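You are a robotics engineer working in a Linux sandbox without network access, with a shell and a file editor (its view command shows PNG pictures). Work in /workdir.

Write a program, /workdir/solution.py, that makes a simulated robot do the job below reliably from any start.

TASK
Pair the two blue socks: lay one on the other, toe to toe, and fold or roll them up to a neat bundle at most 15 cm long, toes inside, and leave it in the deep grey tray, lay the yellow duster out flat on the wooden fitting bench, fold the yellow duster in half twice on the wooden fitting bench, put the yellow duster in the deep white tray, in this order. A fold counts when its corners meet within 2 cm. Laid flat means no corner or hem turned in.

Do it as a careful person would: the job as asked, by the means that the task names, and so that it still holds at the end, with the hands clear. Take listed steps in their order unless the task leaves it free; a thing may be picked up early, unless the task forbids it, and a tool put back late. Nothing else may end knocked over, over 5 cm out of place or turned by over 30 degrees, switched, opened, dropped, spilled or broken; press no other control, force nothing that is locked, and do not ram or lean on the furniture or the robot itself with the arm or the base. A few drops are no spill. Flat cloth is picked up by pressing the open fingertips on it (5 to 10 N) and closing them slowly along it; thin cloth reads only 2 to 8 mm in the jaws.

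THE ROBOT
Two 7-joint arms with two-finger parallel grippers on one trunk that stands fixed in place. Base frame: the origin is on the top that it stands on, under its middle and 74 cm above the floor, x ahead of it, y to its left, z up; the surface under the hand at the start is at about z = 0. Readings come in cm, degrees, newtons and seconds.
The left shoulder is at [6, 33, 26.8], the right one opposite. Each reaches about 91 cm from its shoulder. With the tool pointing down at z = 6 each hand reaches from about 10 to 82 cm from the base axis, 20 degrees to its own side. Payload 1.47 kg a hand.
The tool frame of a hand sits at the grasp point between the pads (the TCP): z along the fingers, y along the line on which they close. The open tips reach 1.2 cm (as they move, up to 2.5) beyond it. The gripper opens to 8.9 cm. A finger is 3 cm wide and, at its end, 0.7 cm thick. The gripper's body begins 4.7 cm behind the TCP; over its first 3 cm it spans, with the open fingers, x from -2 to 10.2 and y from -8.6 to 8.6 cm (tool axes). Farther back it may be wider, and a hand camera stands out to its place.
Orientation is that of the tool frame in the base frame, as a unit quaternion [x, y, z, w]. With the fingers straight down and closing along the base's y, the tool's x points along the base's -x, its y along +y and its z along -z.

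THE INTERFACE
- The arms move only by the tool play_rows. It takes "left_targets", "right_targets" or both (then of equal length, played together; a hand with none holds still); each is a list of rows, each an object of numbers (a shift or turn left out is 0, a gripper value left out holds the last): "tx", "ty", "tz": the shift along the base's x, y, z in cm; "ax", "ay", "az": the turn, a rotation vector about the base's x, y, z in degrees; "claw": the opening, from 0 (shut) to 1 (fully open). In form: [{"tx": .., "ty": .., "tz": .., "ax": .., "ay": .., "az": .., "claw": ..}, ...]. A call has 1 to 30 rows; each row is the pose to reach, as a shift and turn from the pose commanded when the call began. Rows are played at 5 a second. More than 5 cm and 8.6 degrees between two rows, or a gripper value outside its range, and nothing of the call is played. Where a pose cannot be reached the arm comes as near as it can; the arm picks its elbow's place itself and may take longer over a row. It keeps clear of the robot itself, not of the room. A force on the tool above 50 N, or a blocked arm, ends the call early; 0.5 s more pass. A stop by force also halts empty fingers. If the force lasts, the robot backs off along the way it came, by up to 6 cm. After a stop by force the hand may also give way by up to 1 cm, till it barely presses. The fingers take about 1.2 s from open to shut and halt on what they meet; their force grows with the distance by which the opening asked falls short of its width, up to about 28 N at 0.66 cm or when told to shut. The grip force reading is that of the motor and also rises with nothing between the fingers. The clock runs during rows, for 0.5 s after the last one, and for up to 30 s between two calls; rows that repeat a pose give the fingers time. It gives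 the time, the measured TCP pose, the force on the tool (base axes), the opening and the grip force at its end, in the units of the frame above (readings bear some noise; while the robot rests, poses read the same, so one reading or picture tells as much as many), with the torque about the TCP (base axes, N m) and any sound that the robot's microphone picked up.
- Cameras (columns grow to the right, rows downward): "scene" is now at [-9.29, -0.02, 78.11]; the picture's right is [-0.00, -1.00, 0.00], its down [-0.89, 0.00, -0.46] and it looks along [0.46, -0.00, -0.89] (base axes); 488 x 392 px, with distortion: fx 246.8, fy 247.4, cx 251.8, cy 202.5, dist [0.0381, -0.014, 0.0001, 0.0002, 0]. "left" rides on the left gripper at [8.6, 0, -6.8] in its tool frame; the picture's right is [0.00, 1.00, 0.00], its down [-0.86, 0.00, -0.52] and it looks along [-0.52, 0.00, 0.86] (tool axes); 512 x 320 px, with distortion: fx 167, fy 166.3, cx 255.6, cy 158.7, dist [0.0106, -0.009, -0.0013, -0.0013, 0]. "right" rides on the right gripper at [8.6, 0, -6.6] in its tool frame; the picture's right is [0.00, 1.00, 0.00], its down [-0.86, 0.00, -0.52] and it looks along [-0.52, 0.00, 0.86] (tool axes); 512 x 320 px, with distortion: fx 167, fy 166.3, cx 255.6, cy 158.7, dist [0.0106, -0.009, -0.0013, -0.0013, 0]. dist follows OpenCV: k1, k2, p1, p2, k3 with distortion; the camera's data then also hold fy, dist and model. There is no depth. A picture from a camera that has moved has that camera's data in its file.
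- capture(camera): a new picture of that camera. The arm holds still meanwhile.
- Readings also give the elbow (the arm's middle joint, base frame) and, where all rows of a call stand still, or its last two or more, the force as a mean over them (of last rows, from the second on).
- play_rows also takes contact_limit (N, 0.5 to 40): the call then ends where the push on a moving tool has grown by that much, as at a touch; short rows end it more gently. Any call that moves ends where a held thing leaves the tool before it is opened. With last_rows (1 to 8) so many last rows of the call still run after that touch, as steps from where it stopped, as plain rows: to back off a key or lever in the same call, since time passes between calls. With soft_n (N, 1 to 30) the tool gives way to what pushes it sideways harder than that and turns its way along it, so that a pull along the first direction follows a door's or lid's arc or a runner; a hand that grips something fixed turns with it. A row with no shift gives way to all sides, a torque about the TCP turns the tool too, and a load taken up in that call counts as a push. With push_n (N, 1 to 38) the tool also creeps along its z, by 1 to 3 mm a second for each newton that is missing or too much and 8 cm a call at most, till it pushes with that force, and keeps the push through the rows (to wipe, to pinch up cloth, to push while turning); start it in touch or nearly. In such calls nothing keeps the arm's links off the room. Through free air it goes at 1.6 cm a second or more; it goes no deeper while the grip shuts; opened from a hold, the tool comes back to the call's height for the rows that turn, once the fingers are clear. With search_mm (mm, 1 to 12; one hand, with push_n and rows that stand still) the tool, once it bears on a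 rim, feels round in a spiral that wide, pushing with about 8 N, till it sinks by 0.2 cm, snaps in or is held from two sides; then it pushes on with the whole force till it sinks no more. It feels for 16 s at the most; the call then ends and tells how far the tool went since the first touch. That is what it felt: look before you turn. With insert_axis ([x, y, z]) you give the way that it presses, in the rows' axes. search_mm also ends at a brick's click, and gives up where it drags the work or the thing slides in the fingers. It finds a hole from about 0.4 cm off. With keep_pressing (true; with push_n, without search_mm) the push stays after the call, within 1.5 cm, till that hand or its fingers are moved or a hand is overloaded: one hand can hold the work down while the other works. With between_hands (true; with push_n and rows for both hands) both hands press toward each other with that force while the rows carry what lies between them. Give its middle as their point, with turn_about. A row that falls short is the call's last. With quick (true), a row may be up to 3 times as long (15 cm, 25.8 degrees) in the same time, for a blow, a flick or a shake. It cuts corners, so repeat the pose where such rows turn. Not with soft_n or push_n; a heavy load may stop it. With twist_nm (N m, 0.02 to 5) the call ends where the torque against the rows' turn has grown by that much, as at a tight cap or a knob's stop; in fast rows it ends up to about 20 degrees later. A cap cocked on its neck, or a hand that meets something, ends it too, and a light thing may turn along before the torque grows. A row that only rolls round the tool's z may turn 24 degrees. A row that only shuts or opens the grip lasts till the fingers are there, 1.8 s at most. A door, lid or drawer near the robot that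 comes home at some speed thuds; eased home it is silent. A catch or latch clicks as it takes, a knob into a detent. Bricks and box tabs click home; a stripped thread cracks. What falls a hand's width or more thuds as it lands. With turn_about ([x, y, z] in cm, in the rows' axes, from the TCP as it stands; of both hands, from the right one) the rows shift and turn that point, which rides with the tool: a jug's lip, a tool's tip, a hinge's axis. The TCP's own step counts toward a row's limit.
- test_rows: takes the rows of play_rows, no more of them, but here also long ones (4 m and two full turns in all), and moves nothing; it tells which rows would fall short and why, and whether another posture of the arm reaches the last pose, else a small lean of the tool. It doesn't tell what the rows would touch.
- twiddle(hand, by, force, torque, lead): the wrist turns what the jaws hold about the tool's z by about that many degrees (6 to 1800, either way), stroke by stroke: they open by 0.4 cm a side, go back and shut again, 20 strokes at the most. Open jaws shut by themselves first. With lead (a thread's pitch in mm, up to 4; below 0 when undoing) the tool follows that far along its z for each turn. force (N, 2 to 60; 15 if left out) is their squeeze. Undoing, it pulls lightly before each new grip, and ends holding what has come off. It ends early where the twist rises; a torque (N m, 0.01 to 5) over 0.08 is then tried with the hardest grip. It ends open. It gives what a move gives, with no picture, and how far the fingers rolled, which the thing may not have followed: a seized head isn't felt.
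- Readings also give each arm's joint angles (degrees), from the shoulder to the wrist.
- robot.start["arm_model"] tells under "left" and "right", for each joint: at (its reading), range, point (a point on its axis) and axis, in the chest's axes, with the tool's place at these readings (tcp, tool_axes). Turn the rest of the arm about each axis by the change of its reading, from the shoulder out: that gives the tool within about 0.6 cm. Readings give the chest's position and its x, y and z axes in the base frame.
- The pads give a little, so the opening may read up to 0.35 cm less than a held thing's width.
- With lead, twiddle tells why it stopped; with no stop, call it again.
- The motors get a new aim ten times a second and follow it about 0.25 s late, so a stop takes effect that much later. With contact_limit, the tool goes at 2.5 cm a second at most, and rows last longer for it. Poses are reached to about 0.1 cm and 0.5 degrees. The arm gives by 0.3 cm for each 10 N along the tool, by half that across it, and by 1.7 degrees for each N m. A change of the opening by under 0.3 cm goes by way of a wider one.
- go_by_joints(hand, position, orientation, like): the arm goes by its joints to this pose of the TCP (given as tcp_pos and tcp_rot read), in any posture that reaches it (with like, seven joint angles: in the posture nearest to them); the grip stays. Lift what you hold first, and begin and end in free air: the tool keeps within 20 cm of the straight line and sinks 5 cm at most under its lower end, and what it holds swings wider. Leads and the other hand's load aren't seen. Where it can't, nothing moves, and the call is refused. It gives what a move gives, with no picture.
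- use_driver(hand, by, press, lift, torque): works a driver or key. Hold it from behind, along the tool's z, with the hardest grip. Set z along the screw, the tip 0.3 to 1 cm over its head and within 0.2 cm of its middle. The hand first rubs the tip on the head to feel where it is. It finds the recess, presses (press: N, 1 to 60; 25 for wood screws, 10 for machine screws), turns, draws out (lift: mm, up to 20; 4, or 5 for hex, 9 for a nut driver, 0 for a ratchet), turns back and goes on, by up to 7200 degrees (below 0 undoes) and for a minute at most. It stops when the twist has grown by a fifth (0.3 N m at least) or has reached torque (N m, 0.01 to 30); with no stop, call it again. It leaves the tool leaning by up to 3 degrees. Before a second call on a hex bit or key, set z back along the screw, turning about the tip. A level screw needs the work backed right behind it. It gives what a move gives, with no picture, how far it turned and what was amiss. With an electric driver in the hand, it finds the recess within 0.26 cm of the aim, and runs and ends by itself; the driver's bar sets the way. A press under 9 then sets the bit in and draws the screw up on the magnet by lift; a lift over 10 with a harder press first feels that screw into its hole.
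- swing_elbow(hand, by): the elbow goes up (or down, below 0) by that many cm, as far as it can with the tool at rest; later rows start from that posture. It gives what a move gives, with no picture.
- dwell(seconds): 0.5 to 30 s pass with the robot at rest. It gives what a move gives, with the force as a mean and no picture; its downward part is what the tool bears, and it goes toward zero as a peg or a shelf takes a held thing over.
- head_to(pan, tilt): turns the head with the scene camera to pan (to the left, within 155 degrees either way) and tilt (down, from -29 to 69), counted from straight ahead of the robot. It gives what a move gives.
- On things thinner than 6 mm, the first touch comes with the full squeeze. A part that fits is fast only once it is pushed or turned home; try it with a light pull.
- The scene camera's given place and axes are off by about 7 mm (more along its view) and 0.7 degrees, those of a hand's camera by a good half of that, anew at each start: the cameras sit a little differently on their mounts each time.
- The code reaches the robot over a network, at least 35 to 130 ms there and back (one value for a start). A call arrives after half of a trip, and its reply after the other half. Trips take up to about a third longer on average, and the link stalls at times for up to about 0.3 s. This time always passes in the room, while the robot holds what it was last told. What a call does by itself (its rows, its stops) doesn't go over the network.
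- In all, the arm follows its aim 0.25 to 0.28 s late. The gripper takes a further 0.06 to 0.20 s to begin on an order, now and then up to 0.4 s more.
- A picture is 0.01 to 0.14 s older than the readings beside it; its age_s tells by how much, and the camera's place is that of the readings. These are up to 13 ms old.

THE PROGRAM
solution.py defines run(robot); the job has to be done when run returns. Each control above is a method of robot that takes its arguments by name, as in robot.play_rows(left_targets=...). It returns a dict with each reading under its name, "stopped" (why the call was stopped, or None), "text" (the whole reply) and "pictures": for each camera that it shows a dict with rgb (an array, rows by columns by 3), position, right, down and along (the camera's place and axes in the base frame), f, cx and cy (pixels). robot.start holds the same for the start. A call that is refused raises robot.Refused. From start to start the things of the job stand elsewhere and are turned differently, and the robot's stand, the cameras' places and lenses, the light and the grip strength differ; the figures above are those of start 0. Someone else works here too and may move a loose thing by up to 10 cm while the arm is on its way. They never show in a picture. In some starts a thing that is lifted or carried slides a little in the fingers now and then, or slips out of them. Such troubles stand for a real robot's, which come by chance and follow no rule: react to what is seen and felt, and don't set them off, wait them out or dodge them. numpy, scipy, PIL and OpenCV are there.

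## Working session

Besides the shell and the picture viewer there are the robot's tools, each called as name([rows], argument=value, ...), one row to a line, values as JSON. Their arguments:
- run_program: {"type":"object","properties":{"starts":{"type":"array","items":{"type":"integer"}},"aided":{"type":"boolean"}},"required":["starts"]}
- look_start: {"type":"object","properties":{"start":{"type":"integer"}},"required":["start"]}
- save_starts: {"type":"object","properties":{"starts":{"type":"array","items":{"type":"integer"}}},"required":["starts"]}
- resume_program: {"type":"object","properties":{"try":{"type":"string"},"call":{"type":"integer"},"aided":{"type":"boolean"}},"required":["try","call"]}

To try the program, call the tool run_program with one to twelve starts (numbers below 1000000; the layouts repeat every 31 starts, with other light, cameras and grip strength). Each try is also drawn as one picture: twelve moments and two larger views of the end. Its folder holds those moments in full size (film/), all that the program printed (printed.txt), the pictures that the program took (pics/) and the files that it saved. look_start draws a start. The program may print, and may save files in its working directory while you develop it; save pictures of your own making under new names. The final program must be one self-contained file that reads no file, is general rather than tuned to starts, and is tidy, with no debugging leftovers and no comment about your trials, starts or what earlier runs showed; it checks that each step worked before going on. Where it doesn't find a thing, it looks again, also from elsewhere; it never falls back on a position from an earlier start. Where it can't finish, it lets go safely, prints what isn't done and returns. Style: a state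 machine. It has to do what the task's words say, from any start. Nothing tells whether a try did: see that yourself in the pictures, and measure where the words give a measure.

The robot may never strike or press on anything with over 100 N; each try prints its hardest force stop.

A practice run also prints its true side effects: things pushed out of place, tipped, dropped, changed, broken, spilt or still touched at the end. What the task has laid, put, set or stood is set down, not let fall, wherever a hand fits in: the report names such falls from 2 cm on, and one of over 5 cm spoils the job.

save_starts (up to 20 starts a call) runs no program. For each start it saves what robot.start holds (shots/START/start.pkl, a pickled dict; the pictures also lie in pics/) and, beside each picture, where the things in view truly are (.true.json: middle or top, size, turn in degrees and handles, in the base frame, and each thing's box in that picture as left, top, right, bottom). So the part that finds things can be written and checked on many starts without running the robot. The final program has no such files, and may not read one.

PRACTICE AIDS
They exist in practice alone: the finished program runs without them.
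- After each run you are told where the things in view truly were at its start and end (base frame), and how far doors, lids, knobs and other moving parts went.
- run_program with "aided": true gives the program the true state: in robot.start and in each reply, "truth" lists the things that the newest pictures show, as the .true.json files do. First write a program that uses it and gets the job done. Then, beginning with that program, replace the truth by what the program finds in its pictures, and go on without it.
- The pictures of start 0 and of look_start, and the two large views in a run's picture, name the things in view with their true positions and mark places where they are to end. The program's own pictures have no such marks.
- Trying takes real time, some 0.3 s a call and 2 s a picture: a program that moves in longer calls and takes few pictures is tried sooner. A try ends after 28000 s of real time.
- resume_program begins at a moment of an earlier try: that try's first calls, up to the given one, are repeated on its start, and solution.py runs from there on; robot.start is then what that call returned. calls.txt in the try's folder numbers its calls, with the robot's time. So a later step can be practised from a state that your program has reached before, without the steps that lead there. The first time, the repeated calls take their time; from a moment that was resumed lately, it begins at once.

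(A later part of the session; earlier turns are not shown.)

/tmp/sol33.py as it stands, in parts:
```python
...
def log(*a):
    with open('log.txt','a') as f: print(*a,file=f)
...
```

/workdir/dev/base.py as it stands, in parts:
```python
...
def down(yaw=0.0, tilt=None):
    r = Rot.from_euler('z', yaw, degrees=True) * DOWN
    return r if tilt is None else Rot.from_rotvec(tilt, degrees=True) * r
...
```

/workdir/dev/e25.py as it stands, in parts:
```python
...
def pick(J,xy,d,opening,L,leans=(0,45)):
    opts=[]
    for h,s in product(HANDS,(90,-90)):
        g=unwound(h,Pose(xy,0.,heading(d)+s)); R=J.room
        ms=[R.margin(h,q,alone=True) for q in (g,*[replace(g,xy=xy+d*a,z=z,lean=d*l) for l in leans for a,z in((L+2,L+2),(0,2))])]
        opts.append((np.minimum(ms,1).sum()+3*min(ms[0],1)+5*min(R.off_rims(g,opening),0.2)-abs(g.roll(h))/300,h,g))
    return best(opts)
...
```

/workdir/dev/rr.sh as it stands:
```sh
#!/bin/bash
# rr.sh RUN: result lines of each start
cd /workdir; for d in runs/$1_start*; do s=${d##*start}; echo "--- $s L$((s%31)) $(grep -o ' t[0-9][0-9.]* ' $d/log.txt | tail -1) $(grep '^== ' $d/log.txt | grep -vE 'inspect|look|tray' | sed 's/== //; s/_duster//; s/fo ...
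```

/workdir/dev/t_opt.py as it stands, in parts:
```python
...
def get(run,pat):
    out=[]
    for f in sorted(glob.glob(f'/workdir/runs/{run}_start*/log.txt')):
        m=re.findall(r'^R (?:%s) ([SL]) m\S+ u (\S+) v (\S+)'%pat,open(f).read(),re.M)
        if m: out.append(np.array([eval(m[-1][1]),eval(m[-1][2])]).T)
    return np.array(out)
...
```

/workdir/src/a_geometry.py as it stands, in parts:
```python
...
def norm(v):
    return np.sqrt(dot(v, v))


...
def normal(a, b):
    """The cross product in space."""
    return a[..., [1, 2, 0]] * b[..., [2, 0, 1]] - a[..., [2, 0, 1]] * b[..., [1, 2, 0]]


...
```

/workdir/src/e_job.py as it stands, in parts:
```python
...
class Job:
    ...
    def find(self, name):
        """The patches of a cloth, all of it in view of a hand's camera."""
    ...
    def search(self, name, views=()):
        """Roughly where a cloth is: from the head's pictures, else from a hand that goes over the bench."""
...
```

run_program(starts=[682,686,689,690,691,693,697,700,701,702,708,713], aided=true)

```text
start 682: the program ran to its end; ended at 235 s after 106 calls; force stops 0; side effects: none; picture: runs/046_start682/film.png
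truly, at the start (base frame, cm): blue sock middle [40.0, 58.6, 0.3], its own corners (two of the hem, then the upper outer ends) [[21.9, 63.0, 0.6], [39.4, 50.2, 0.2], [59.4, 60.1, 0.3], [55.7, 66.7, 0.6]], the middle of its top edge [37.2, 59.8, 0.2], 100% lying open; blue sock middle [40.0, 46.9, 0.3], its own corners (two of the hem, then the upper outer ends) [[21.9, 51.3, 0.6], [39.4, 38.5, 0.2], [59.4, 48.4, 0.3], [55.7, 55.0, 0.6]], the middle of its top edge [37.2, 48.1, 0.2], 100% lying open; yellow duster middle [56.2, 32.4, 1.9], its own corners [[65.4, 38.7, 1.5], [64.7, 28.0, 0.3], [45.4, 26.5, 0.5], [60.3, 42.5, 1.5]], 30% lying open; wooden fitting bench top [34.5, -0.5, 0.0], turned -90.0 degrees; deep white tray top [25.5, 9.8, 0.4], turned -34.0 degrees; deep white tray middle [25.5, 9.8, 2.3], turned -34.0 degrees
truly, at the end (base frame, cm): deep grey tray top [7.2, 54.9, 0.4], turned -92.0 degrees; blue sock middle [40.0, 58.6, 0.3], its own corners (two of the hem, then the upper outer ends) [[21.9, 63.0, 0.6], [39.4, 50.2, 0.2], [59.4, 60.1, 0.3], [55.7, 66.7, 0.6]], the middle of its top edge [37.2, 59.8, 0.2], 100% lying open; blue sock middle [40.0, 46.9, 0.3], its own corners (two of the hem, then the upper outer ends) [[21.9, 51.3, 0.6], [39.4, 38.5, 0.2], [59.4, 48.4, 0.3], [55.7, 55.0, 0.6]], the middle of its top edge [37.2, 48.1, 0.2], 100% lying open; yellow duster middle [25.9, 9.5, 1.7], its own corners [[35.0, 9.4, 0.7], [34.8, 10.5, 3.0], [35.0, 10.4, 1.6], [35.3, 12.0, 0.8]], 27% lying open; wooden fitting bench top [34.5, -0.5, 0.0], turned -90.0 degrees; deep white tray top [25.5, 9.8, 0.4], turned -34.0 degrees; deep white tray middle [25.5, 9.8, 2.3], turned -34.0 degrees
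The job is done.

start 686: the program ran to its end; ended at 239 s after 105 calls; force stops 0; side effects: none; picture: runs/046_start686/film.png
truly, at the start (base frame, cm): blue sock middle [40.0, 58.6, 0.3], its own corners (two of the hem, then the upper outer ends) [[21.9, 63.0, 0.6], [39.4, 50.2, 0.2], [59.4, 60.1, 0.3], [55.7, 66.7, 0.6]], the middle of its top edge [37.2, 59.8, 0.2], 100% lying open; blue sock middle [40.0, 46.9, 0.3], its own corners (two of the hem, then the upper outer ends) [[21.9, 51.3, 0.6], [39.4, 38.5, 0.2], [59.4, 48.4, 0.3], [55.7, 55.0, 0.6]], the middle of its top edge [37.2, 48.1, 0.2], 100% lying open; yellow duster middle [56.2, 32.4, 1.9], its own corners [[65.4, 38.7, 1.5], [64.7, 28.0, 0.3], [45.4, 26.5, 0.5], [60.3, 42.5, 1.5]], 30% lying open; wooden fitting bench top [34.5, -0.5, 0.0], turned -90.0 degrees; deep white tray top [21.3, 16.4, 0.4], turned 8.0 degrees; deep white tray middle [21.3, 16.4, 2.3], turned 8.0 degrees; deep grey tray middle [7.8, 52.7, 2.3], turned -171.0 degrees
truly, at the end (base frame, cm): blue sock middle [40.0, 58.6, 0.3], its own corners (two of the hem, then the upper outer ends) [[21.9, 63.0, 0.6], [39.4, 50.2, 0.2], [59.4, 60.1, 0.3], [55.7, 66.7, 0.6]], the middle of its top edge [37.2, 59.8, 0.2], 100% lying open; blue sock middle [40.0, 46.9, 0.3], its own corners (two of the hem, then the upper outer ends) [[21.9, 51.3, 0.6], [39.4, 38.5, 0.2], [59.4, 48.4, 0.3], [55.7, 55.0, 0.6]], the middle of its top edge [37.2, 48.1, 0.2], 100% lying open; yellow duster middle [21.8, 16.8, 1.8], its own corners [[16.5, 8.9, 1.2], [15.8, 10.1, 1.1], [17.1, 10.2, 0.7], [15.9, 10.4, 2.3]], 26% lying open; wooden fitting bench top [34.5, -0.5, 0.0], turned -90.0 degrees; deep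 white tray top [21.3, 16.4, 0.4], turned 8.0 degrees; deep white tray middle [21.3, 16.4, 2.3], turned 8.0 degrees
The job is done.

start 689: the program ran to its end; ended at 235 s after 104 calls; force stops 0; side effects: none; picture: runs/046_start689/film.png
truly, at the start (base frame, cm): blue sock middle [40.0, 58.7, 0.3], its own corners (two of the hem, then the upper outer ends) [[21.9, 63.0, 0.6], [39.3, 50.2, 0.2], [59.4, 60.1, 0.3], [55.6, 66.7, 0.6]], the middle of its top edge [37.2, 59.8, 0.2], 100% lying open; blue sock middle [40.0, 47.0, 0.3], its own corners (two of the hem, then the upper outer ends) [[21.9, 51.3, 0.6], [39.3, 38.5, 0.2], [59.4, 48.4, 0.3], [55.6, 55.0, 0.6]], the middle of its top edge [37.2, 48.1, 0.2], 100% lying open; yellow duster middle [56.2, 32.5, 1.9], its own corners [[65.4, 38.7, 1.5], [64.6, 28.0, 0.3], [45.4, 26.5, 0.5], [60.3, 42.5, 1.5]], 30% lying open; wooden fitting bench top [34.5, -0.5, 0.0], turned -90.0 degrees; deep white tray top [16.4, 13.0, 0.4], turned 88.0 degrees; deep white tray middle [16.4, 13.0, 2.3], turned 88.0 degrees; deep grey tray middle [11.6, 51.8, 2.3], turned -89.0 degrees
truly, at the end (base frame, cm): deep grey tray top [11.6, 51.8, 0.4], turned -89.0 degrees; blue sock middle [40.0, 58.7, 0.3], its own corners (two of the hem, then the upper outer ends) [[21.9, 63.0, 0.6], [39.3, 50.2, 0.2], [59.4, 60.1, 0.3], [55.6, 66.7, 0.6]], the middle of its top edge [37.2, 59.8, 0.2], 100% lying open; blue sock middle [40.0, 47.0, 0.3], its own corners (two of the hem, then the upper outer ends) [[21.9, 51.3, 0.6], [39.3, 38.5, 0.2], [59.4, 48.4, 0.3], [55.6, 55.0, 0.6]], the middle of its top edge [37.2, 48.1, 0.2], 100% lying open; yellow duster middle [16.6, 12.0, 1.7], its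 own corners [[10.0, 5.3, 1.7], [9.5, 5.0, 0.8], [10.2, 6.6, 0.7], [11.3, 5.7, 2.8]], 27% lying open; wooden fitting bench top [34.5, -0.5, 0.0], turned -90.0 degrees; deep white tray top [16.4, 13.0, 0.4], turned 88.0 degrees; deep white tray middle [16.4, 13.0, 2.3], turned 88.0 degrees
The job is done.

start 690: the program ran to its end; ended at 283 s after 126 calls; force stops 0; side effects: none; picture: runs/046_start690/film.png
truly, at the start (base frame, cm): blue sock middle [40.0, 58.7, 0.3], its own corners (two of the hem, then the upper outer ends) [[21.9, 63.0, 0.6], [39.3, 50.2, 0.2], [59.4, 60.1, 0.3], [55.6, 66.7, 0.6]], the middle of its top edge [37.2, 59.8, 0.2], 100% lying open; blue sock middle [40.0, 47.0, 0.3], its own corners (two of the hem, then the upper outer ends) [[21.9, 51.3, 0.6], [39.3, 38.5, 0.2], [59.4, 48.4, 0.3], [55.6, 55.0, 0.6]], the middle of its top edge [37.2, 48.1, 0.2], 100% lying open; yellow duster middle [56.2, 32.5, 1.9], its own corners [[65.4, 38.7, 1.5], [64.6, 28.0, 0.3], [45.4, 26.5, 0.5], [60.3, 42.5, 1.5]], 30% lying open; wooden fitting bench top [34.5, -0.5, 0.0], turned -90.0 degrees; deep white tray top [23.6, 15.4, 0.4], turned -98.0 degrees; deep white tray middle [23.6, 15.4, 2.3], turned -98.0 degrees; deep grey tray middle [9.8, 53.5, 2.3], turned -98.0 degrees
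truly, at the end (base frame, cm): deep grey tray top [9.8, 53.5, 0.4], turned -98.0 degrees; blue sock middle [40.0, 58.7, 0.3], its own corners (two of the hem, then the upper outer ends) [[21.9, 63.0, 0.6], [39.3, 50.2, 0.2], [59.4, 60.1, 0.3], [55.6, 66.7, 0.6]], the middle of its top edge [37.2, 59.8, 0.2], 100% lying open; blue sock middle [40.0, 47.0, 0.3], its own corners (two of the hem, then the upper outer ends) [[21.9, 51.3, 0.6], [39.3, 38.5, 0.2], [59.4, 48.4, 0.3], [55.6, 55.0, 0.6]], the middle of its top edge [37.2, 48.1, 0.2], 100% lying open; yellow duster middle [24.1, 14.9, 1.6], its own corners [[18.2, 8.8, 0.9], [16.1, 9.7, 0.7], [16.0, 9.2, 1.2], [17.4, 8.3, 2.4]], 28% lying open; wooden fitting bench top [34.5, -0.5, 0.0], turned -90.0 degrees; deep white tray top [23.6, 15.4, 0.4], turned -98.0 degrees; deep white tray middle [23.6, 15.4, 2.3], turned -98.0 degrees; deep grey tray middle [9.8, 53.5, 2.3], turned -98.0 degrees
The job is done.

start 691: the program ran to its end; ended at 231 s after 105 calls; force stops 0; side effects: none; picture: runs/046_start691/film.png
truly, at the start (base frame, cm): blue sock middle [40.0, 58.6, 0.3], its own corners (two of the hem, then the upper outer ends) [[21.9, 63.0, 0.6], [39.4, 50.2, 0.2], [59.4, 60.1, 0.3], [55.7, 66.7, 0.6]], the middle of its top edge [37.2, 59.8, 0.2], 100% lying open; blue sock middle [40.0, 46.9, 0.3], its own corners (two of the hem, then the upper outer ends) [[21.9, 51.3, 0.6], [39.4, 38.5, 0.2], [59.4, 48.4, 0.3], [55.7, 55.0, 0.6]], the middle of its top edge [37.2, 48.1, 0.2], 100% lying open; yellow duster middle [56.2, 32.4, 1.9], its own corners [[65.4, 38.7, 1.5], [64.7, 28.0, 0.3], [45.4, 26.5, 0.5], [60.3, 42.5, 1.5]], 30% lying open; wooden fitting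 bench top [34.5, -0.5, 0.0], turned -90.0 degrees; deep white tray top [24.0, 18.1, 0.4], turned -77.0 degrees; deep white tray middle [24.0, 18.1, 2.3], turned -77.0 degrees
truly, at the end (base frame, cm): deep grey tray top [8.5, 52.5, 0.4], turned -78.0 degrees; blue sock middle [40.0, 58.6, 0.3], its own corners (two of the hem, then the upper outer ends) [[21.9, 63.0, 0.6], [39.4, 50.2, 0.2], [59.4, 60.1, 0.3], [55.7, 66.7, 0.6]], the middle of its top edge [37.2, 59.8, 0.2], 100% lying open; blue sock middle [40.0, 46.9, 0.3], its own corners (two of the hem, then the upper outer ends) [[21.9, 51.3, 0.6], [39.4, 38.5, 0.2], [59.4, 48.4, 0.3], [55.7, 55.0, 0.6]], the middle of its top edge [37.2, 48.1, 0.2], 100% lying open; yellow duster middle [24.3, 17.8, 1.9], its own corners [[20.9, 9.8, 1.8], [21.2, 10.1, 1.4], [20.7, 10.5, 0.8], [19.8, 10.7, 2.6]], 26% lying open; wooden fitting bench top [34.5, -0.5, 0.0], turned -90.0 degrees; deep white tray top [24.0, 18.1, 0.4], turned -77.0 degrees; deep white tray middle [24.0, 18.1, 2.3], turned -77.0 degrees
The job is done.

start 693: the program ran to its end; ended at 235 s after 106 calls; force stops 0; side effects: none; picture: runs/046_start693/film.png
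truly, at the start (base frame, cm): blue sock middle [40.0, 58.6, 0.3], its own corners (two of the hem, then the upper outer ends) [[21.9, 63.0, 0.6], [39.4, 50.2, 0.2], [59.4, 60.1, 0.3], [55.7, 66.7, 0.6]], the middle of its top edge [37.2, 59.8, 0.2], 100% lying open; blue sock middle [40.0, 46.9, 0.3], its own corners (two of the hem, then the upper outer ends) [[21.9, 51.3, 0.6], [39.4, 38.5, 0.2], [59.4, 48.4, 0.3], [55.7, 55.0, 0.6]], the middle of its top edge [37.2, 48.1, 0.2], 100% lying open; yellow duster middle [56.2, 32.4, 1.9], its own corners [[65.4, 38.7, 1.5], [64.7, 28.0, 0.3], [45.4, 26.5, 0.5], [60.3, 42.5, 1.5]], 30% lying open; wooden fitting bench top [34.5, -0.5, 0.0], turned -90.0 degrees; deep white tray top [22.3, 17.4, 0.4], turned -98.0 degrees; deep grey tray middle [8.3, 51.4, 2.3], turned -90.0 degrees; deep white tray middle [22.3, 17.4, 2.3], turned -98.0 degrees
truly, at the end (base frame, cm): blue sock middle [40.0, 58.6, 0.3], its own corners (two of the hem, then the upper outer ends) [[21.9, 63.0, 0.6], [39.4, 50.2, 0.2], [59.4, 60.1, 0.3], [55.7, 66.7, 0.6]], the middle of its top edge [37.2, 59.8, 0.2], 100% lying open; blue sock middle [40.0, 46.9, 0.3], its own corners (two of the hem, then the upper outer ends) [[21.9, 51.3, 0.6], [39.4, 38.5, 0.2], [59.4, 48.4, 0.3], [55.7, 55.0, 0.6]], the middle of its top edge [37.2, 48.1, 0.2], 100% lying open; yellow duster middle [22.3, 17.1, 1.6], its own corners [[15.3, 10.5, 1.6], [14.9, 10.3, 1.1], [15.4, 12.4, 0.7], [14.5, 12.3, 2.3]], 27% lying open; wooden fitting bench top [34.5, -0.5, 0.0], turned -90.0 degrees; deep white tray top [22.3, 17.4, 0.4], turned -98.0 degrees; deep white tray middle [22.3, 17.4, 2.3], turned -98.0 degrees
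The job is done.

start 697: the program ran to its end; ended at 232 s after 105 calls; force stops 0; side effects: none; picture: runs/046_start697/film.png
truly, at the start (base frame, cm): blue sock middle [40.0, 58.6, 0.3], its own corners (two of the hem, then the upper outer ends) [[21.9, 63.0, 0.6], [39.4, 50.2, 0.2], [59.4, 60.1, 0.3], [55.7, 66.7, 0.6]], the middle of its top edge [37.2, 59.8, 0.2], 100% lying open; blue sock middle [40.0, 46.9, 0.3], its own corners (two of the hem, then the upper outer ends) [[21.9, 51.3, 0.6], [39.4, 38.5, 0.2], [59.4, 48.4, 0.3], [55.7, 55.0, 0.6]], the middle of its top edge [37.2, 48.1, 0.2], 100% lying open; yellow duster middle [56.2, 32.4, 1.9], its own corners [[65.4, 38.7, 1.5], [64.7, 28.0, 0.3], [45.4, 26.5, 0.5], [60.3, 42.5, 1.5]], 30% lying open; wooden fitting bench top [34.5, -0.5, 0.0], turned -90.0 degrees; deep white tray top [28.8, 19.9, 0.4], turned -138.0 degrees; deep white tray middle [28.8, 19.9, 2.3], turned -138.0 degrees; deep grey tray middle [8.9, 53.7, 2.3], turned -94.0 degrees
truly, at the end (base frame, cm): deep grey tray top [8.9, 53.7, 0.4], turned -94.0 degrees; blue sock middle [40.0, 58.6, 0.3], its own corners (two of the hem, then the upper outer ends) [[21.9, 63.0, 0.6], [39.4, 50.2, 0.2], [59.4, 60.1, 0.3], [55.7, 66.7, 0.6]], the middle of its top edge [37.2, 59.8, 0.2], 100% lying open; blue sock middle [40.0, 46.9, 0.3], its own corners (two of the hem, then the upper outer ends) [[21.9, 51.3, 0.6], [39.4, 38.5, 0.2], [59.4, 48.4, 0.3], [55.7, 55.0, 0.6]], the middle of its top edge [37.2, 48.1, 0.2], 100% lying open; yellow duster middle [28.6, 19.9, 1.8], its own corners [[28.2, 10.9, 1.9], [29.1, 10.0, 1.0], [28.4, 10.9, 0.7], [27.7, 11.5, 2.5]], 27% lying open; wooden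 fitting bench top [34.5, -0.5, 0.0], turned -90.0 degrees; deep white tray top [28.8, 19.9, 0.4], turned -138.0 degrees; deep white tray middle [28.8, 19.9, 2.3], turned -138.0 degrees
The job is done.

start 700: the program ran to its end; ended at 263 s after 116 calls; force stops 0; side effects: none; picture: runs/046_start700/film.png
truly, at the start (base frame, cm): blue sock middle [40.0, 58.6, 0.3], its own corners (two of the hem, then the upper outer ends) [[21.9, 63.0, 0.6], [39.4, 50.2, 0.2], [59.4, 60.1, 0.3], [55.7, 66.7, 0.6]], the middle of its top edge [37.2, 59.8, 0.2], 100% lying open; blue sock middle [40.0, 46.9, 0.3], its own corners (two of the hem, then the upper outer ends) [[21.9, 51.3, 0.6], [39.4, 38.5, 0.2], [59.4, 48.4, 0.3], [55.7, 55.0, 0.6]], the middle of its top edge [37.2, 48.1, 0.2], 100% lying open; yellow duster middle [56.2, 32.4, 1.9], its own corners [[65.4, 38.7, 1.5], [64.7, 28.0, 0.3], [45.4, 26.5, 0.5], [60.3, 42.5, 1.5]], 30% lying open; wooden fitting bench top [34.5, -0.5, 0.0], turned -90.0 degrees; deep white tray top [29.5, 19.6, 0.4], turned -48.0 degrees; deep white tray middle [29.5, 19.6, 2.3], turned -48.0 degrees
truly, at the end (base frame, cm): deep grey tray top [9.0, 53.8, 0.4], turned -91.0 degrees; blue sock middle [40.0, 58.6, 0.3], its own corners (two of the hem, then the upper outer ends) [[21.9, 63.0, 0.6], [39.4, 50.2, 0.2], [59.4, 60.1, 0.3], [55.7, 66.7, 0.6]], the middle of its top edge [37.2, 59.8, 0.2], 100% lying open; blue sock middle [40.0, 46.9, 0.3], its own corners (two of the hem, then the upper outer ends) [[21.9, 51.3, 0.6], [39.4, 38.5, 0.2], [59.4, 48.4, 0.3], [55.7, 55.0, 0.6]], the middle of its top edge [37.2, 48.1, 0.2], 100% lying open; yellow duster middle [29.3, 20.3,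 1.6], its own corners [[29.4, 10.7, 1.7], [28.2, 10.7, 1.8], [27.7, 11.6, 0.7], [28.5, 11.9, 2.6]], 27% lying open; wooden fitting bench top [34.5, -0.5, 0.0], turned -90.0 degrees; deep white tray top [29.5, 19.6, 0.4], turned -48.0 degrees; deep white tray middle [29.5, 19.6, 2.3], turned -48.0 degrees
The job is done.

start 701: the program ran to its end; ended at 220 s after 104 calls; force stops 0; side effects: none; picture: runs/046_start701/film.png
truly, at the start (base frame, cm): blue sock middle [40.0, 58.7, 0.3], its own corners (two of the hem, then the upper outer ends) [[21.9, 63.0, 0.6], [39.3, 50.2, 0.2], [59.4, 60.1, 0.3], [55.6, 66.7, 0.6]], the middle of its top edge [37.2, 59.8, 0.2], 100% lying open; blue sock middle [40.0, 47.0, 0.3], its own corners (two of the hem, then the upper outer ends) [[21.9, 51.3, 0.6], [39.3, 38.5, 0.2], [59.4, 48.4, 0.3], [55.6, 55.0, 0.6]], the middle of its top edge [37.2, 48.1, 0.2], 100% lying open; yellow duster middle [56.2, 32.5, 1.9], its own corners [[65.4, 38.7, 1.5], [64.6, 28.0, 0.3], [45.4, 26.5, 0.5], [60.3, 42.5, 1.5]], 30% lying open; wooden fitting bench top [34.5, -0.5, 0.0], turned -90.0 degrees; deep white tray top [30.3, 21.4, 0.4], turned -123.0 degrees; deep white tray middle [30.3, 21.4, 2.3], turned -123.0 degrees; deep grey tray middle [6.7, 53.6, 2.3], turned -86.0 degrees
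truly, at the end (base frame, cm): deep grey tray top [6.7, 53.6, 0.4], turned -86.0 degrees; blue sock middle [40.0, 58.7, 0.3], its own corners (two of the hem, then the upper outer ends) [[21.9, 63.0, 0.6], [39.3, 50.2, 0.2], [59.4, 60.1, 0.3], [55.6, 66.7, 0.6]], the middle of its top edge [37.2, 59.8, 0.2], 100% lying open; blue sock middle [40.0, 47.0, 0.3], its own corners (two of the hem, then the upper outer ends) [[21.9, 51.3, 0.6], [39.3, 38.5, 0.2], [59.4, 48.4, 0.3], [55.6, 55.0, 0.6]], the middle of its top edge [37.2, 48.1, 0.2], 100% lying open; yellow duster middle [30.5, 21.1, 1.8], its own corners [[33.6, 11.9, 1.4], [33.7, 12.4, 1.0], [32.7, 13.0, 0.7], [31.8, 12.2, 2.2]], 27% lying open; wooden fitting bench top [34.5, -0.5, 0.0], turned -90.0 degrees; deep white tray top [30.3, 21.4, 0.4], turned -123.0 degrees; deep grey tray middle [6.7, 53.6, 2.3], turned -86.0 degrees; deep white tray middle [30.3, 21.4, 2.3], turned -123.0 degrees
The job is done.

start 702: the program ran to its end; ended at 232 s after 105 calls; force stops 0; side effects: none; picture: runs/046_start702/film.png
truly, at the start (base frame, cm): blue sock middle [40.0, 58.7, 0.3], its own corners (two of the hem, then the upper outer ends) [[21.9, 63.0, 0.6], [39.3, 50.2, 0.2], [59.4, 60.1, 0.3], [55.6, 66.7, 0.6]], the middle of its top edge [37.2, 59.8, 0.2], 100% lying open; blue sock middle [40.0, 47.0, 0.3], its own corners (two of the hem, then the upper outer ends) [[21.9, 51.3, 0.6], [39.3, 38.5, 0.2], [59.4, 48.4, 0.3], [55.6, 55.0, 0.6]], the middle of its top edge [37.2, 48.1, 0.2], 100% lying open; yellow duster middle [56.2, 32.5, 1.9], its own corners [[65.4, 38.7, 1.5], [64.6, 28.0, 0.3], [45.4, 26.5, 0.5], [60.3, 42.5, 1.5]], 30% lying open; wooden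 fitting bench top [34.5, -0.5, 0.0], turned -90.0 degrees; deep white tray top [18.0, 14.5, 0.4], turned 97.0 degrees; deep white tray middle [18.0, 14.5, 2.3], turned 97.0 degrees; deep grey tray middle [7.3, 52.1, 2.3], turned -81.0 degrees
truly, at the end (base frame, cm): blue sock middle [40.0, 58.7, 0.3], its own corners (two of the hem, then the upper outer ends) [[21.9, 63.0, 0.6], [39.3, 50.2, 0.2], [59.4, 60.1, 0.3], [55.6, 66.7, 0.6]], the middle of its top edge [37.2, 59.8, 0.2], 100% lying open; blue sock middle [40.0, 47.0, 0.3], its own corners (two of the hem, then the upper outer ends) [[21.9, 51.3, 0.6], [39.3, 38.5, 0.2], [59.4, 48.4, 0.3], [55.6, 55.0, 0.6]], the middle of its top edge [37.2, 48.1, 0.2], 100% lying open; yellow duster middle [18.3, 15.0, 1.7], its own corners [[14.4, 6.6, 1.4], [13.1, 7.2, 1.4], [13.8, 8.1, 0.7], [12.4, 8.0, 1.9]], 26% lying open; wooden fitting bench top [34.5, -0.5, 0.0], turned -90.0 degrees; deep white tray top [18.0, 14.5, 0.4], turned 97.0 degrees; deep white tray middle [18.0, 14.5, 2.3], turned 97.0 degrees
The job is done.

start 708: the program ran to its end; ended at 234 s after 105 calls; force stops 0; side effects: none; picture: runs/046_start708/film.png
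truly, at the start (base frame, cm): blue sock middle [40.0, 58.7, 0.3], its own corners (two of the hem, then the upper outer ends) [[21.9, 63.0, 0.6], [39.3, 50.2, 0.2], [59.4, 60.1, 0.3], [55.6, 66.7, 0.6]], the middle of its top edge [37.2, 59.8, 0.2], 100% lying open; blue sock middle [40.0, 47.0, 0.3], its own corners (two of the hem, then the upper outer ends) [[21.9, 51.3, 0.6], [39.3, 38.5, 0.2], [59.4, 48.4, 0.3], [55.6, 55.0, 0.6]], the middle of its top edge [37.2, 48.1, 0.2], 100% lying open; yellow duster middle [56.2, 32.5, 1.9], its own corners [[65.4, 38.7, 1.5], [64.6, 28.0, 0.3], [45.4, 26.5, 0.5], [60.3, 42.5, 1.5]], 30% lying open; wooden fitting bench top [34.5, -0.5, 0.0], turned -90.0 degrees; deep white tray top [24.3, 13.0, 0.4], turned 130.0 degrees; deep grey tray middle [9.2, 50.0, 2.3], turned 179.0 degrees; deep white tray middle [24.3, 13.0, 2.3], turned 130.0 degrees
truly, at the end (base frame, cm): deep grey tray top [9.2, 50.0, 0.4], turned 179.0 degrees; blue sock middle [40.0, 58.7, 0.3], its own corners (two of the hem, then the upper outer ends) [[21.9, 63.0, 0.6], [39.3, 50.2, 0.2], [59.4, 60.1, 0.3], [55.6, 66.7, 0.6]], the middle of its top edge [37.2, 59.8, 0.2], 100% lying open; blue sock middle [40.0, 47.0, 0.3], its own corners (two of the hem, then the upper outer ends) [[21.9, 51.3, 0.6], [39.3, 38.5, 0.2], [59.4, 48.4, 0.3], [55.6, 55.0, 0.6]], the middle of its top edge [37.2, 48.1, 0.2], 100% lying open; yellow duster middle [24.4, 13.1, 1.7], its own corners [[24.5, 4.1, 1.7], [24.7, 4.0, 1.0], [23.6, 4.0, 0.7], [23.5, 5.1, 2.5]], 27% lying open; wooden fitting bench top [34.5, -0.5, 0.0], turned -90.0 degrees; deep white tray top [24.3, 13.0, 0.4], turned 130.0 degrees; deep white tray middle [24.3, 13.0, 2.3], turned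 130.0 degrees
The job is done.

start 713: the program ran to its end; ended at 226 s after 104 calls; force stops 0; side effects: none; picture: runs/046_start713/film.png
truly, at the start (base frame, cm): blue sock middle [40.0, 58.6, 0.3], its own corners (two of the hem, then the upper outer ends) [[21.9, 63.0, 0.6], [39.4, 50.2, 0.2], [59.4, 60.1, 0.3], [55.7, 66.7, 0.6]], the middle of its top edge [37.2, 59.8, 0.2], 100% lying open; blue sock middle [40.0, 46.9, 0.3], its own corners (two of the hem, then the upper outer ends) [[21.9, 51.3, 0.6], [39.4, 38.5, 0.2], [59.4, 48.4, 0.3], [55.7, 55.0, 0.6]], the middle of its top edge [37.2, 48.1, 0.2], 100% lying open; yellow duster middle [56.2, 32.4, 1.9], its own corners [[65.4, 38.7, 1.5], [64.7, 28.0, 0.3], [45.4, 26.5, 0.5], [60.3, 42.5, 1.5]], 30% lying open; wooden fitting bench top [34.5, -0.5, 0.0], turned -90.0 degrees; deep white tray top [25.5, 9.8, 0.4], turned -34.0 degrees; deep white tray middle [25.5, 9.8, 2.3], turned -34.0 degrees; deep grey tray middle [7.2, 54.9, 2.3], turned -92.0 degrees
truly, at the end (base frame, cm): deep grey tray top [7.2, 54.9, 0.4], turned -92.0 degrees; blue sock middle [40.0, 58.6, 0.3], its own corners (two of the hem, then the upper outer ends) [[21.9, 63.0, 0.6], [39.4, 50.2, 0.2], [59.4, 60.1, 0.3], [55.7, 66.7, 0.6]], the middle of its top edge [37.2, 59.8, 0.2], 100% lying open; blue sock middle [40.0, 46.9, 0.3], its own corners (two of the hem, then the upper outer ends) [[21.9, 51.3, 0.6], [39.4, 38.5, 0.2], [59.4, 48.4, 0.3], [55.7, 55.0, 0.6]], the middle of its top edge [37.2, 48.1, 0.2], 100% lying open; yellow duster middle [26.0, 9.7, 1.8], its own corners [[34.8, 10.8, 0.7], [34.8, 11.2, 2.9], [34.9, 11.5, 1.7], [35.6, 12.1, 1.0]], 26% lying open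; wooden fitting bench top [34.5, -0.5, 0.0], turned -90.0 degrees; deep white tray top [25.5, 9.8, 0.4], turned -34.0 degrees; deep white tray middle [25.5, 9.8, 2.3], turned -34.0 degrees
The job is done.
```

```bash
cd /workdir; dev/rr.sh 046 'PAT' | grep -v "R stow" | sed 's/ size.*//; s/PAT //' | cut -c1-120
```

```text
--- 682 L0  t235.2  drag spread half quarter stow 
R fold S m1.9 u 1.7,0.4,-0.1 v -0.9,-0.0,-0.7 z 0.3,0.4,1.7,2.6 top 4.4
at release F2.7 w1.13
free b0.0 up0.0 m2.7 u 2.3,0.7,0.6 v -1.4,-0.7,-1.0 z 0.7,0.9,1.8,3.2 top 3.7 L1 2.5,5.5
pat3.0 z2.0 m2.6 u 2.3,0.7,0.7 v -1.3,-0.5,-0.9 z 0.7,0.8,1.6,3.0 top 3.7 L1 2.5,5.5
pat0.0 z1.9 m2.6 u 2.3,0.8,0.8 v -1.2,-0.6,-0.8 z 0.7,0.8,1.6,3.0 top 3.7 L1 2.4,5.6
--- 686 L4  t238.3  drag spread half quarter stow 
R fold S m2.4 u 0.8,2.3,0.7 v 0.7,0.7,1.1 z 0.3,0.8,1.1,2.0 top 3.3
at release F1.9 w0.98
free b1.5 up0.0 m1.6 u 0.1,1.3,0.0 v 1.6,0.8,1.4 z 0.7,2.0,2.1,3.2 top 4.1 L1 3.7,2.6
pat3.0 z2.1 m1.5 u -0.3,1.0,-0.5 v 1.3,0.7,1.1 z 0.7,1.1,1.2,2.3 top 3.6 L1 4.0,3.3
pat0.0 z2.2 m1.6 u -0.1,1.2,-0.4 v 1.3,0.8,1.2 z 0.7,1.1,1.2,2.3 top 3.6 L1 3.9,3.4
--- 689 L7  t235.1  drag spread half quarter stow 
R fold S m1.8 u 1.5,1.0,0.4 v 0.2,0.6,-1.2 z 0.3,0.8,1.3,2.4 top 3.6
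at release F-1.1 w1.05
free b0.0 up1.5 m1.8 u 1.7,1.3,1.0 v 0.4,0.1,-1.2 z 0.7,0.8,1.7,2.8 top 3.4 L1 3.4,3.9
pat3.0 z2.1 m1.8 u 1.7,1.4,1.0 v 0.5,0.1,-1.1 z 0.7,0.8,1.7,2.8 top 3.5 L1 3.4,4.0
pat0.0 z2.1 m1.9 u 1.6,1.3,0.9 v 0.6,0.2,-1.1 z 0.7,0.8,1.7,2.8 top 3.3 L1 3.5,4.0
--- 690 L8  t282.5  drag spread spread half quarter stow 
R fold L m1.6 u 1.4,1.4,0.1 v -0.0,0.6,0.9 z 0.3,0.8,1.4,2.2 top 3.9
at release F0.8 w1.02
free b0.0 up0.0 m2.2 u 2.1,2.1,0.7 v -0.6,-0.1,0.6 z 1.0,0.7,1.2,2.5 top 4.0 L1 1.9,4.7
pat3.0 z1.8 m2.3 u 2.2,2.2,0.7 v -0.6,-0.1,0.5 z 0.9,0.7,1.2,2.4 top 4.0 L1 1.9,4.7
pat0.0 z1.9 m2.3 u 2.2,2.2,0.7 v -0.6,-0.1,0.6 z 0.9,0.7,1.2,2.4 top 4.0 L1 1.9,4.7
--- 691 L9  t231.0  drag spread half quarter stow 
R fold S m1.2 u 0.8,1.2,0.2 v -0.4,-0.2,0.1 z 0.3,0.7,1.3,1.9 top 3.6
at release F2.1 w1.12
free b1.5 up0.0 m1.5 u 0.7,1.0,0.0 v -0.5,-0.3,0.7 z 0.9,2.0,2.5,2.9 top 4.6 L1 4.7,3.0
pat3.0 z2.6 m1.6 u 0.6,0.9,-0.2 v -0.5,-0.1,0.9 z 0.8,1.5,1.9,2.5 top 4.2 L1 4.9,3.1
pat0.0 z2.4 m1.5 u 0.5,0.7,-0.4 v -0.4,-0.0,0.8 z 0.8,1.4,1.8,2.6 top 4.1 L1 5.0,3.3
--- 693 L11  t234.8  drag spread half quarter stow 
R fold S m1.6 u 0.8,0.8,-0.7 v -0.1,0.2,0.3 z 0.3,1.0,1.6,2.1 top 3.7
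at release F-0.2 w0.98
free b0.0 up1.5 m2.1 u 2.1,1.9,0.2 v 0.0,-0.4,0.6 z 0.7,1.3,1.8,2.4 top 3.6 L1 3.3,3.5
pat3.0 z2.0 m2.3 u 2.2,2.0,0.3 v 0.2,-0.2,0.8 z 0.7,1.1,1.6,2.3 top 3.6 L1 3.3,3.5
pat0.0 z2.0 m2.2 u 2.1,1.9,0.2 v 0.2,-0.2,0.9 z 0.7,1.1,1.6,2.3 top 3.4 L1 3.3,3.5
--- 697 L15  t231.6  drag spread half quarter stow 
R fold S m2.3 u 1.1,-0.5,-1.2 v -0.0,0.2,-0.1 z 0.3,0.9,1.5,2.1 top 3.8
at release F2.8 w1.10
free b0.0 up0.0 m1.9 u 1.0,-0.1,-0.8 v -0.3,0.1,0.2 z 0.7,1.2,2.0,2.7 top 4.1 L1 3.7,3.5
pat3.0 z2.0 m2.1 u 1.1,-0.1,-0.9 v 0.2,0.3,0.3 z 0.7,1.0,1.9,2.5 top 4.1 L1 3.7,3.5
pat0.0 z2.2 m2.1 u 1.1,-0.1,-0.9 v 0.1,0.1,0.1 z 0.7,1.0,1.9,2.5 top 4.1 L1 3.8,3.6
--- 700 L18  t263.1  drag spread half quarter stow 
R fold S m1.8 u 0.7,1.7,0.5 v 0.2,-0.5,-0.8 z 0.3,1.2,1.2,2.1 top 3.6
at release F1.2 w1.03
free b1.5 up0.0 m1.9 u 0.9,1.7,0.2 v 0.2,-0.7,-0.8 z 0.7,1.8,1.7,2.8 top 3.3 L1 3.9,5.2
pat3.0 z2.0 m1.9 u 1.0,1.8,0.3 v 0.2,-0.5,-0.8 z 0.7,1.9,1.7,2.6 top 3.3 L1 3.8,5.3
pat0.0 z2.0 m1.9 u 1.0,1.8,0.3 v 0.2,-0.6,-0.8 z 0.7,1.8,1.7,2.6 top 3.3 L1 3.8,5.3
--- 701 L19  t219.6  drag spread half quarter stow 
R fold S m1.4 u 1.2,1.4,-0.0 v -0.3,0.3,0.4 z 0.3,0.8,1.3,2.0 top 3.9
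at release F0.4 w1.21
free b0.0 up1.5 m1.8 u 1.0,1.2,-0.3 v -0.4,-0.0,0.8 z 0.7,1.2,1.6,2.4 top 3.8 L1 4.0,3.1
pat3.0 z2.2 m1.8 u 1.1,1.2,-0.3 v 0.0,0.4,1.2 z 0.7,1.0,1.5,2.3 top 3.7 L1 4.0,3.1
pat0.0 z2.2 m1.9 u 1.2,1.4,-0.3 v -0.0,0.4,1.2 z 0.7,1.0,1.4,2.2 top 3.7 L1 4.0,3.1
--- 702 L20  t231.9  drag spread half quarter stow 
R fold S m2.3 u 0.8,2.1,0.3 v 0.5,0.7,1.3 z 0.3,0.8,1.1,1.7 top 3.5
at release F1.8 w1.00
free b0.0 up0.0 m2.2 u 0.6,1.3,-0.2 v 0.6,-0.6,1.0 z 0.7,1.5,1.3,1.9 top 3.8 L1 3.7,2.7
pat3.0 z2.0 m2.4 u 0.8,1.6,-0.1 v 0.7,-0.4,1.4 z 0.7,1.4,1.4,1.9 top 3.7 L1 3.6,2.7
pat0.0 z2.0 m2.4 u 0.8,1.6,-0.1 v 0.8,-0.4,1.4 z 0.7,1.4,1.4,1.9 top 3.6 L1 3.6,2.7
--- 708 L26  t234.3  drag spread half quarter stow 
R fold S m1.5 u 1.0,0.8,-0.4 v -0.2,0.1,-0.1 z 0.3,0.8,1.3,2.0 top 3.7
at release F0.8 w1.25
free b1.5 up0.0 m1.7 u 0.7,0.3,-1.0 v -1.0,-0.9,-0.6 z 0.7,1.3,2.0,2.7 top 3.8 L1 5.0,4.6
pat3.0 z2.2 m1.6 u 0.6,0.5,-0.9 v -0.8,-0.8,-0.5 z 0.7,1.0,1.7,2.5 top 3.4 L1 4.9,4.6
pat0.0 z2.1 m1.6 u 0.7,0.5,-0.9 v -0.8,-0.8,-0.6 z 0.7,1.0,1.7,2.5 top 3.4 L1 4.9,4.8
--- 713 L0  t226.0  drag spread half quarter stow 
R fold S m1.2 u 1.1,0.5,0.0 v -0.4,-0.1,-0.1 z 0.3,0.7,1.8,2.7 top 3.6
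at release F-0.2 w1.17
free b0.0 up1.5 m1.6 u 1.6,0.7,0.3 v -0.2,-0.4,-0.3 z 0.7,0.9,1.7,2.7 top 4.1 L1 3.5,4.7
pat3.0 z2.0 m1.6 u 1.6,0.7,0.3 v -0.2,-0.4,-0.2 z 0.7,0.9,1.7,2.8 top 4.0 L1 3.5,4.7
pat0.0 z2.1 m1.5 u 1.5,0.6,0.3 v -0.1,-0.3,-0.2 z 0.7,1.0,1.7,2.9 top 4.0 L1 3.5,4.7
```

```bash
cd /workdir; cat > dev/t_dec2.py <<'E'
import re,glob,json,numpy as np,sys
np.set_printoptions(precision=1,suppress=True,linewidth=200,sign=' ',floatmode='fixed')
rows=[]
for f in sorted(sum([glob.glob(f'/workdir/runs/{r}_start*/log.txt') for r in sys.argv[1:]],[])):
    L=open(f).read(); i=L.find('== fold_in_quarter')
    if i<0: continue
    j=L.find('== inspect_duster2',i); A,B=L[i:j],L[j:]
    if 'SETBACK' in A or j<0: continue
    c0=np.array(json.loads(re.findall(r'T yell (\[\[.*?\]\])',A[:A.find('HELD')])[-1])); c1=np.array(json.loads(re.findall(r'T yell (\[\[.*?\]\])',B)[0]))
    P=[(np.array(json.loads(p)),np.array(json.loads(F)),float(w),h) for h,p,F,w in re.findall(r'play_rows.*? ([lr]) (\[[^]]*\]) F(\[[^]]*\]) w(\S+)',A)]
    k=[n for n,p in enumerate(P) if p[2]<1.9][0]; n=max(n for n,p in enumerate(P) if p[2]<1.9); pick,rel,down,touch=P[k],P[n],P[k-1],P[k-2]
    mv=np.linalg.norm((c1-c0)[:,:2],axis=1); st,go=np.argsort(mv)[:2],np.argsort(mv)[2:]
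    u=(c0[st].mean(0)-c0[go].mean(0))[:2]; u/=np.linalg.norm(u); v=np.array([-u[1],u[0]]); v*=np.sign(v@(c0[0,:2]-pick[0][:2])); Bm=np.array([u,v]).T
    L1,L2=st[np.argsort(c0[st,2])]; L4,L3=go[np.argsort(c0[go,2])]; q=lambda p:p[:2]@Bm
    if c1[L4,2]>4: continue
    m=np.linalg.norm(c1[:,None,:2]-c1[:,:2],axis=-1).max(); ln=q(c0[L1]-c0[L4])[0]
    r=np.r_[q(c0[L2]-c0[L1]),q(c0[L3]-c0[L4]),q(pick[0]-c0[L4]),q(c0[L1]-rel[0]),q(c1[L3]-rel[0]),q(c1[L4]-rel[0]),q(c1[L1]-c0[L1])[0],down[1][2],pick[1][2],pick[2],rel[2],rel[0][2],ln,m]; rows.append(r)
    print(f[14:17],f[23:26],pick[3],r)
R=np.array(rows); N='sk1u sk1v sk2u sk2v picku pickv tgtu tgtv L3u L3v L4u L4v dL1 F Fp w wrel zrel len m'.split(); print(*N); np.set_printoptions(precision=2); print(R.mean(0)); print(R.std(0))
for k in(8,10,9,11): print(N[k],' '.join(f'{n}{c:+.2f}' for n,c in zip(N,np.corrcoef(R.T)[k]) if abs(c)>.35))
np.save('/workdir/dev/dec.npy',R)
E
python dev/t_dec2.py 044 046 | cut -c1-150
```

```text
044 651 r [ 0.9 -0.1  1.2  0.7  5.1 -7.5  6.2  8.0  7.2  7.3  5.6  7.4  0.1  7.1  8.6  1.4  0.8  4.6 27.8  1.8]
044 655 r [ 0.2 -0.9  1.0 -0.8  5.0 -7.9  6.4  7.3  7.1  7.8  6.3  8.3 -0.2  7.0  9.2  1.2  1.2  4.7 29.3  2.0]
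044 658 l [ 1.1 -0.3  1.9 -0.2  5.0 -7.9  6.0  7.2  6.2  7.9  5.4  8.1 -0.3  5.6 10.3  1.1  0.8  4.8 29.5  2.1]
044 659 r [ 1.5  0.2  1.5  1.4  5.2 -7.1  5.7  7.7  7.3  8.0  6.0  6.7  0.0  5.7  8.2  1.2  1.0  5.1 27.5  1.8]
044 660 r [ 0.8 -0.1  1.2 -0.1  5.0 -8.3  6.1  8.1  6.1  8.0  4.9  8.3 -0.6  7.1 10.4  1.3  1.1  4.8 27.4  1.4]
044 662 r [ 0.9  0.5  1.4  0.9  5.1 -7.6  6.1  7.6  7.2  8.3  5.8  8.2 -0.2  7.2 11.5  0.9  0.9  4.9 27.5  1.5]
044 665 r [ 0.9 -0.0  1.7 -0.9  5.0 -8.3  6.4  7.8  7.1  6.9  6.0  7.1  0.1  6.5  7.4  1.0  0.9  4.8 27.1  1.5]
044 666 r [ 1.3  0.3  1.2  0.8  5.2 -7.4  5.8  7.8  5.7  8.0  5.0  7.4 -0.5  4.8  5.4  1.5  1.6  4.0 27.6  1.7]
044 669 r [ 0.4 -0.4  1.2  0.0  5.4 -8.3  6.0  8.5  6.6  8.2  5.1  8.1 -0.2  5.4  9.8  1.3  1.1  4.8 27.4  1.5]
044 670 r [ 1.7  0.3  1.5  2.1  5.3 -6.3  5.6  7.5  6.6  7.4  5.4  6.3  0.1  5.9  8.5  0.8  0.8  4.8 27.1  2.1]
046 682 r [-1.5  0.8  1.9  1.0  5.3 -7.2  6.7  7.4  5.4  8.2  4.9  7.6 -0.1  6.5 12.6  0.8  0.7  4.2 29.3  1.9]
046 686 r [ 0.6  0.4  0.7  0.2  5.1 -8.3  6.0  7.5  7.8  8.6  6.2  9.0 -0.4  6.2  9.9  1.7  0.8  4.6 27.6  2.4]
046 689 l [ 1.5  0.1  1.5  2.2  5.0 -6.4  5.6  7.9  6.3  8.3  5.7  6.6 -0.3  4.8  9.8  1.2  1.1  4.7 27.3  1.8]
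046 690 r [ 1.5 -0.2  1.4  0.8  5.2 -7.0  5.2  7.3  6.3  7.7  5.0  8.0 -0.3  7.9 11.4  0.9  0.8  4.7 29.2  1.6]
046 691 r [ 0.9 -0.4  1.2  0.0  4.9 -8.3  6.0  8.2  7.3  7.9  6.3  8.1  0.1  5.8 14.0  1.3  0.8  5.3 27.3  1.2]
046 693 r [ 0.7 -0.4  0.9  0.0  5.2 -8.2  5.9  8.2  6.6  8.3  5.0  8.2 -0.2  8.6 11.4  1.3  1.0  4.8 27.2  1.6]
046 697 r [ 1.1 -0.0  1.7  0.6  5.2 -8.0  5.9  8.0  5.3  8.1  4.7  7.8 -0.0  7.5 10.6  1.0  0.8  4.3 27.4  2.3]
046 700 r [ 0.8 -0.2  1.0  0.5  5.2 -7.9  5.7  8.1  7.3  7.6  6.1  7.3 -0.1  7.4  7.3  0.8  0.8  4.9 27.4  1.8]
046 701 r [ 1.1 -0.3  1.3  0.6  5.0 -8.1  5.6  8.3  6.9  8.5  5.5  8.5 -0.1  6.0 10.6  1.8  0.9  5.0 27.4  1.4]
046 702 r [ 0.6  0.3  1.2  0.6  5.2 -7.7  5.8  7.7  7.4  8.6  5.5  9.0 -0.4  7.7 11.0  0.9  0.8  5.1 27.4  2.3]
046 708 r [ 1.0 -0.4  1.1  0.5 21.4 -7.9  5.8  8.3  6.7  8.3  5.4  8.1  0.1  8.2  2.4  0.8  0.9  5.2 27.3  1.5]
046 713 r [ 1.1 -0.4  1.4  0.6  5.2 -7.8  6.0  8.0  5.7  7.9  5.2  7.9 -0.8  6.8  7.7  1.4  1.3  4.1 27.7  1.2]
sk1u sk1v sk2u sk2v picku pickv tgtu tgtv L3u L3v L4u L4v dL1 F Fp w wrel zrel len m
[ 0.87 -0.05  1.33  0.52  5.87 -7.69  5.93  7.83  6.64  7.99  5.49  7.81 -0.19  6.62  9.45  1.17  0.95  4.73 27.76  1.74]
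[ 0.64  0.39  0.30  0.73  3.39  0.59  0.31  0.37  0.68  0.42  0.49  0.69  0.25  1.03  2.44  0.30  0.20  0.34  0.75  0.33]
L3u sk2u-0.53 L3u+1.00 L4u+0.83 zrel+0.68
L4u L3u+0.83 L4u+1.00 zrel+0.49
L3v L3v+1.00 L4v+0.57
L4v sk2u-0.48 sk2v-0.57 pickv-0.69 L3v+0.57 L4v+1.00 dL1-0.36 F+0.40
```

```bash
cd /workdir; cat > dev/t_boot.py <<'E'
import re,glob,numpy as np
rows=[]
for run,du in(('044',0.25),('046',0.)):
    for f in sorted(glob.glob(f'/workdir/runs/{run}_start*/log.txt')):
        L=open(f).read(); m=re.search(r'R fold (\w) m\S+ u (\S+) v (\S+) z (\S+)',L)
        if not m or '_start652' in f: continue
        u,v,z=(np.array([float(x) for x in m[k].split(',')]) for k in(2,3,4))
        if '_start655' in f: u[[0,1]]=u[[1,0]]; v[[0,1]]=v[[1,0]]; u[[0,1]]=[0.9,0.2]; v[[0,1]]=[0.6,-1.0]
        low=any(k in f for k in('666','682','697','713')); u[1:]+=du
        rows.append((m[1],low,np.c_[np.r_[0,u],np.r_[0,v]]))
P=np.array([r[2] for r in rows]); low=np.array([r[1] for r in rows]); S=np.array([r[0]=='S' for r in rows])
print(P[S].mean(0).round(2).T,P[~S].mean(0).round(2).T,P.std(0).round(2).T,sep='\n')
rng=np.random.default_rng(0)
for adv in(0,0.8):
  for du in(-.4,-.2,0,.2):
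    o=[]
    for dv in(-.3,-.15,0,.15):
        Q=np.repeat(P[S],300,0); Q[:,2:,0]+=du+adv*np.repeat(low[S],300)[:,None]; Q[:,2:,1]+=dv; Q[:,2:]+=rng.normal(0,.2,(len(Q),1,2)); Q+=rng.normal(0,.08,Q.shape)
        m=np.linalg.norm(Q[:,:,None]-Q[:,None],axis=-1).max((1,2)); o.append('%.2f/%.2f'%((m<=2).mean(),m.mean()))
    print(adv,du,o)
E
python dev/t_boot.py
```

```text
[[ 0.    1.05  1.09 -0.06]
 [ 0.   -0.    0.13 -0.13]]
[[0.   1.17 0.83 0.13]
 [0.   0.07 0.1  0.97]]
[[0.   0.32 0.6  0.45]
 [0.   0.37 0.51 0.72]]
0 -0.4 ['0.63/1.89', '0.66/1.86', '0.67/1.86', '0.68/1.86']
0 -0.2 ['0.69/1.80', '0.72/1.78', '0.74/1.77', '0.74/1.78']
0 0 ['0.71/1.77', '0.75/1.75', '0.77/1.74', '0.76/1.75']
0 0.2 ['0.71/1.79', '0.74/1.77', '0.75/1.76', '0.74/1.77']
0.8 -0.4 ['0.72/1.78', '0.74/1.77', '0.75/1.76', '0.75/1.76']
0.8 -0.2 ['0.77/1.74', '0.79/1.72', '0.81/1.71', '0.81/1.71']
0.8 0 ['0.78/1.73', '0.80/1.71', '0.82/1.70', '0.82/1.71']
0.8 0.2 ['0.74/1.78', '0.77/1.76', '0.78/1.76', '0.77/1.76']
```

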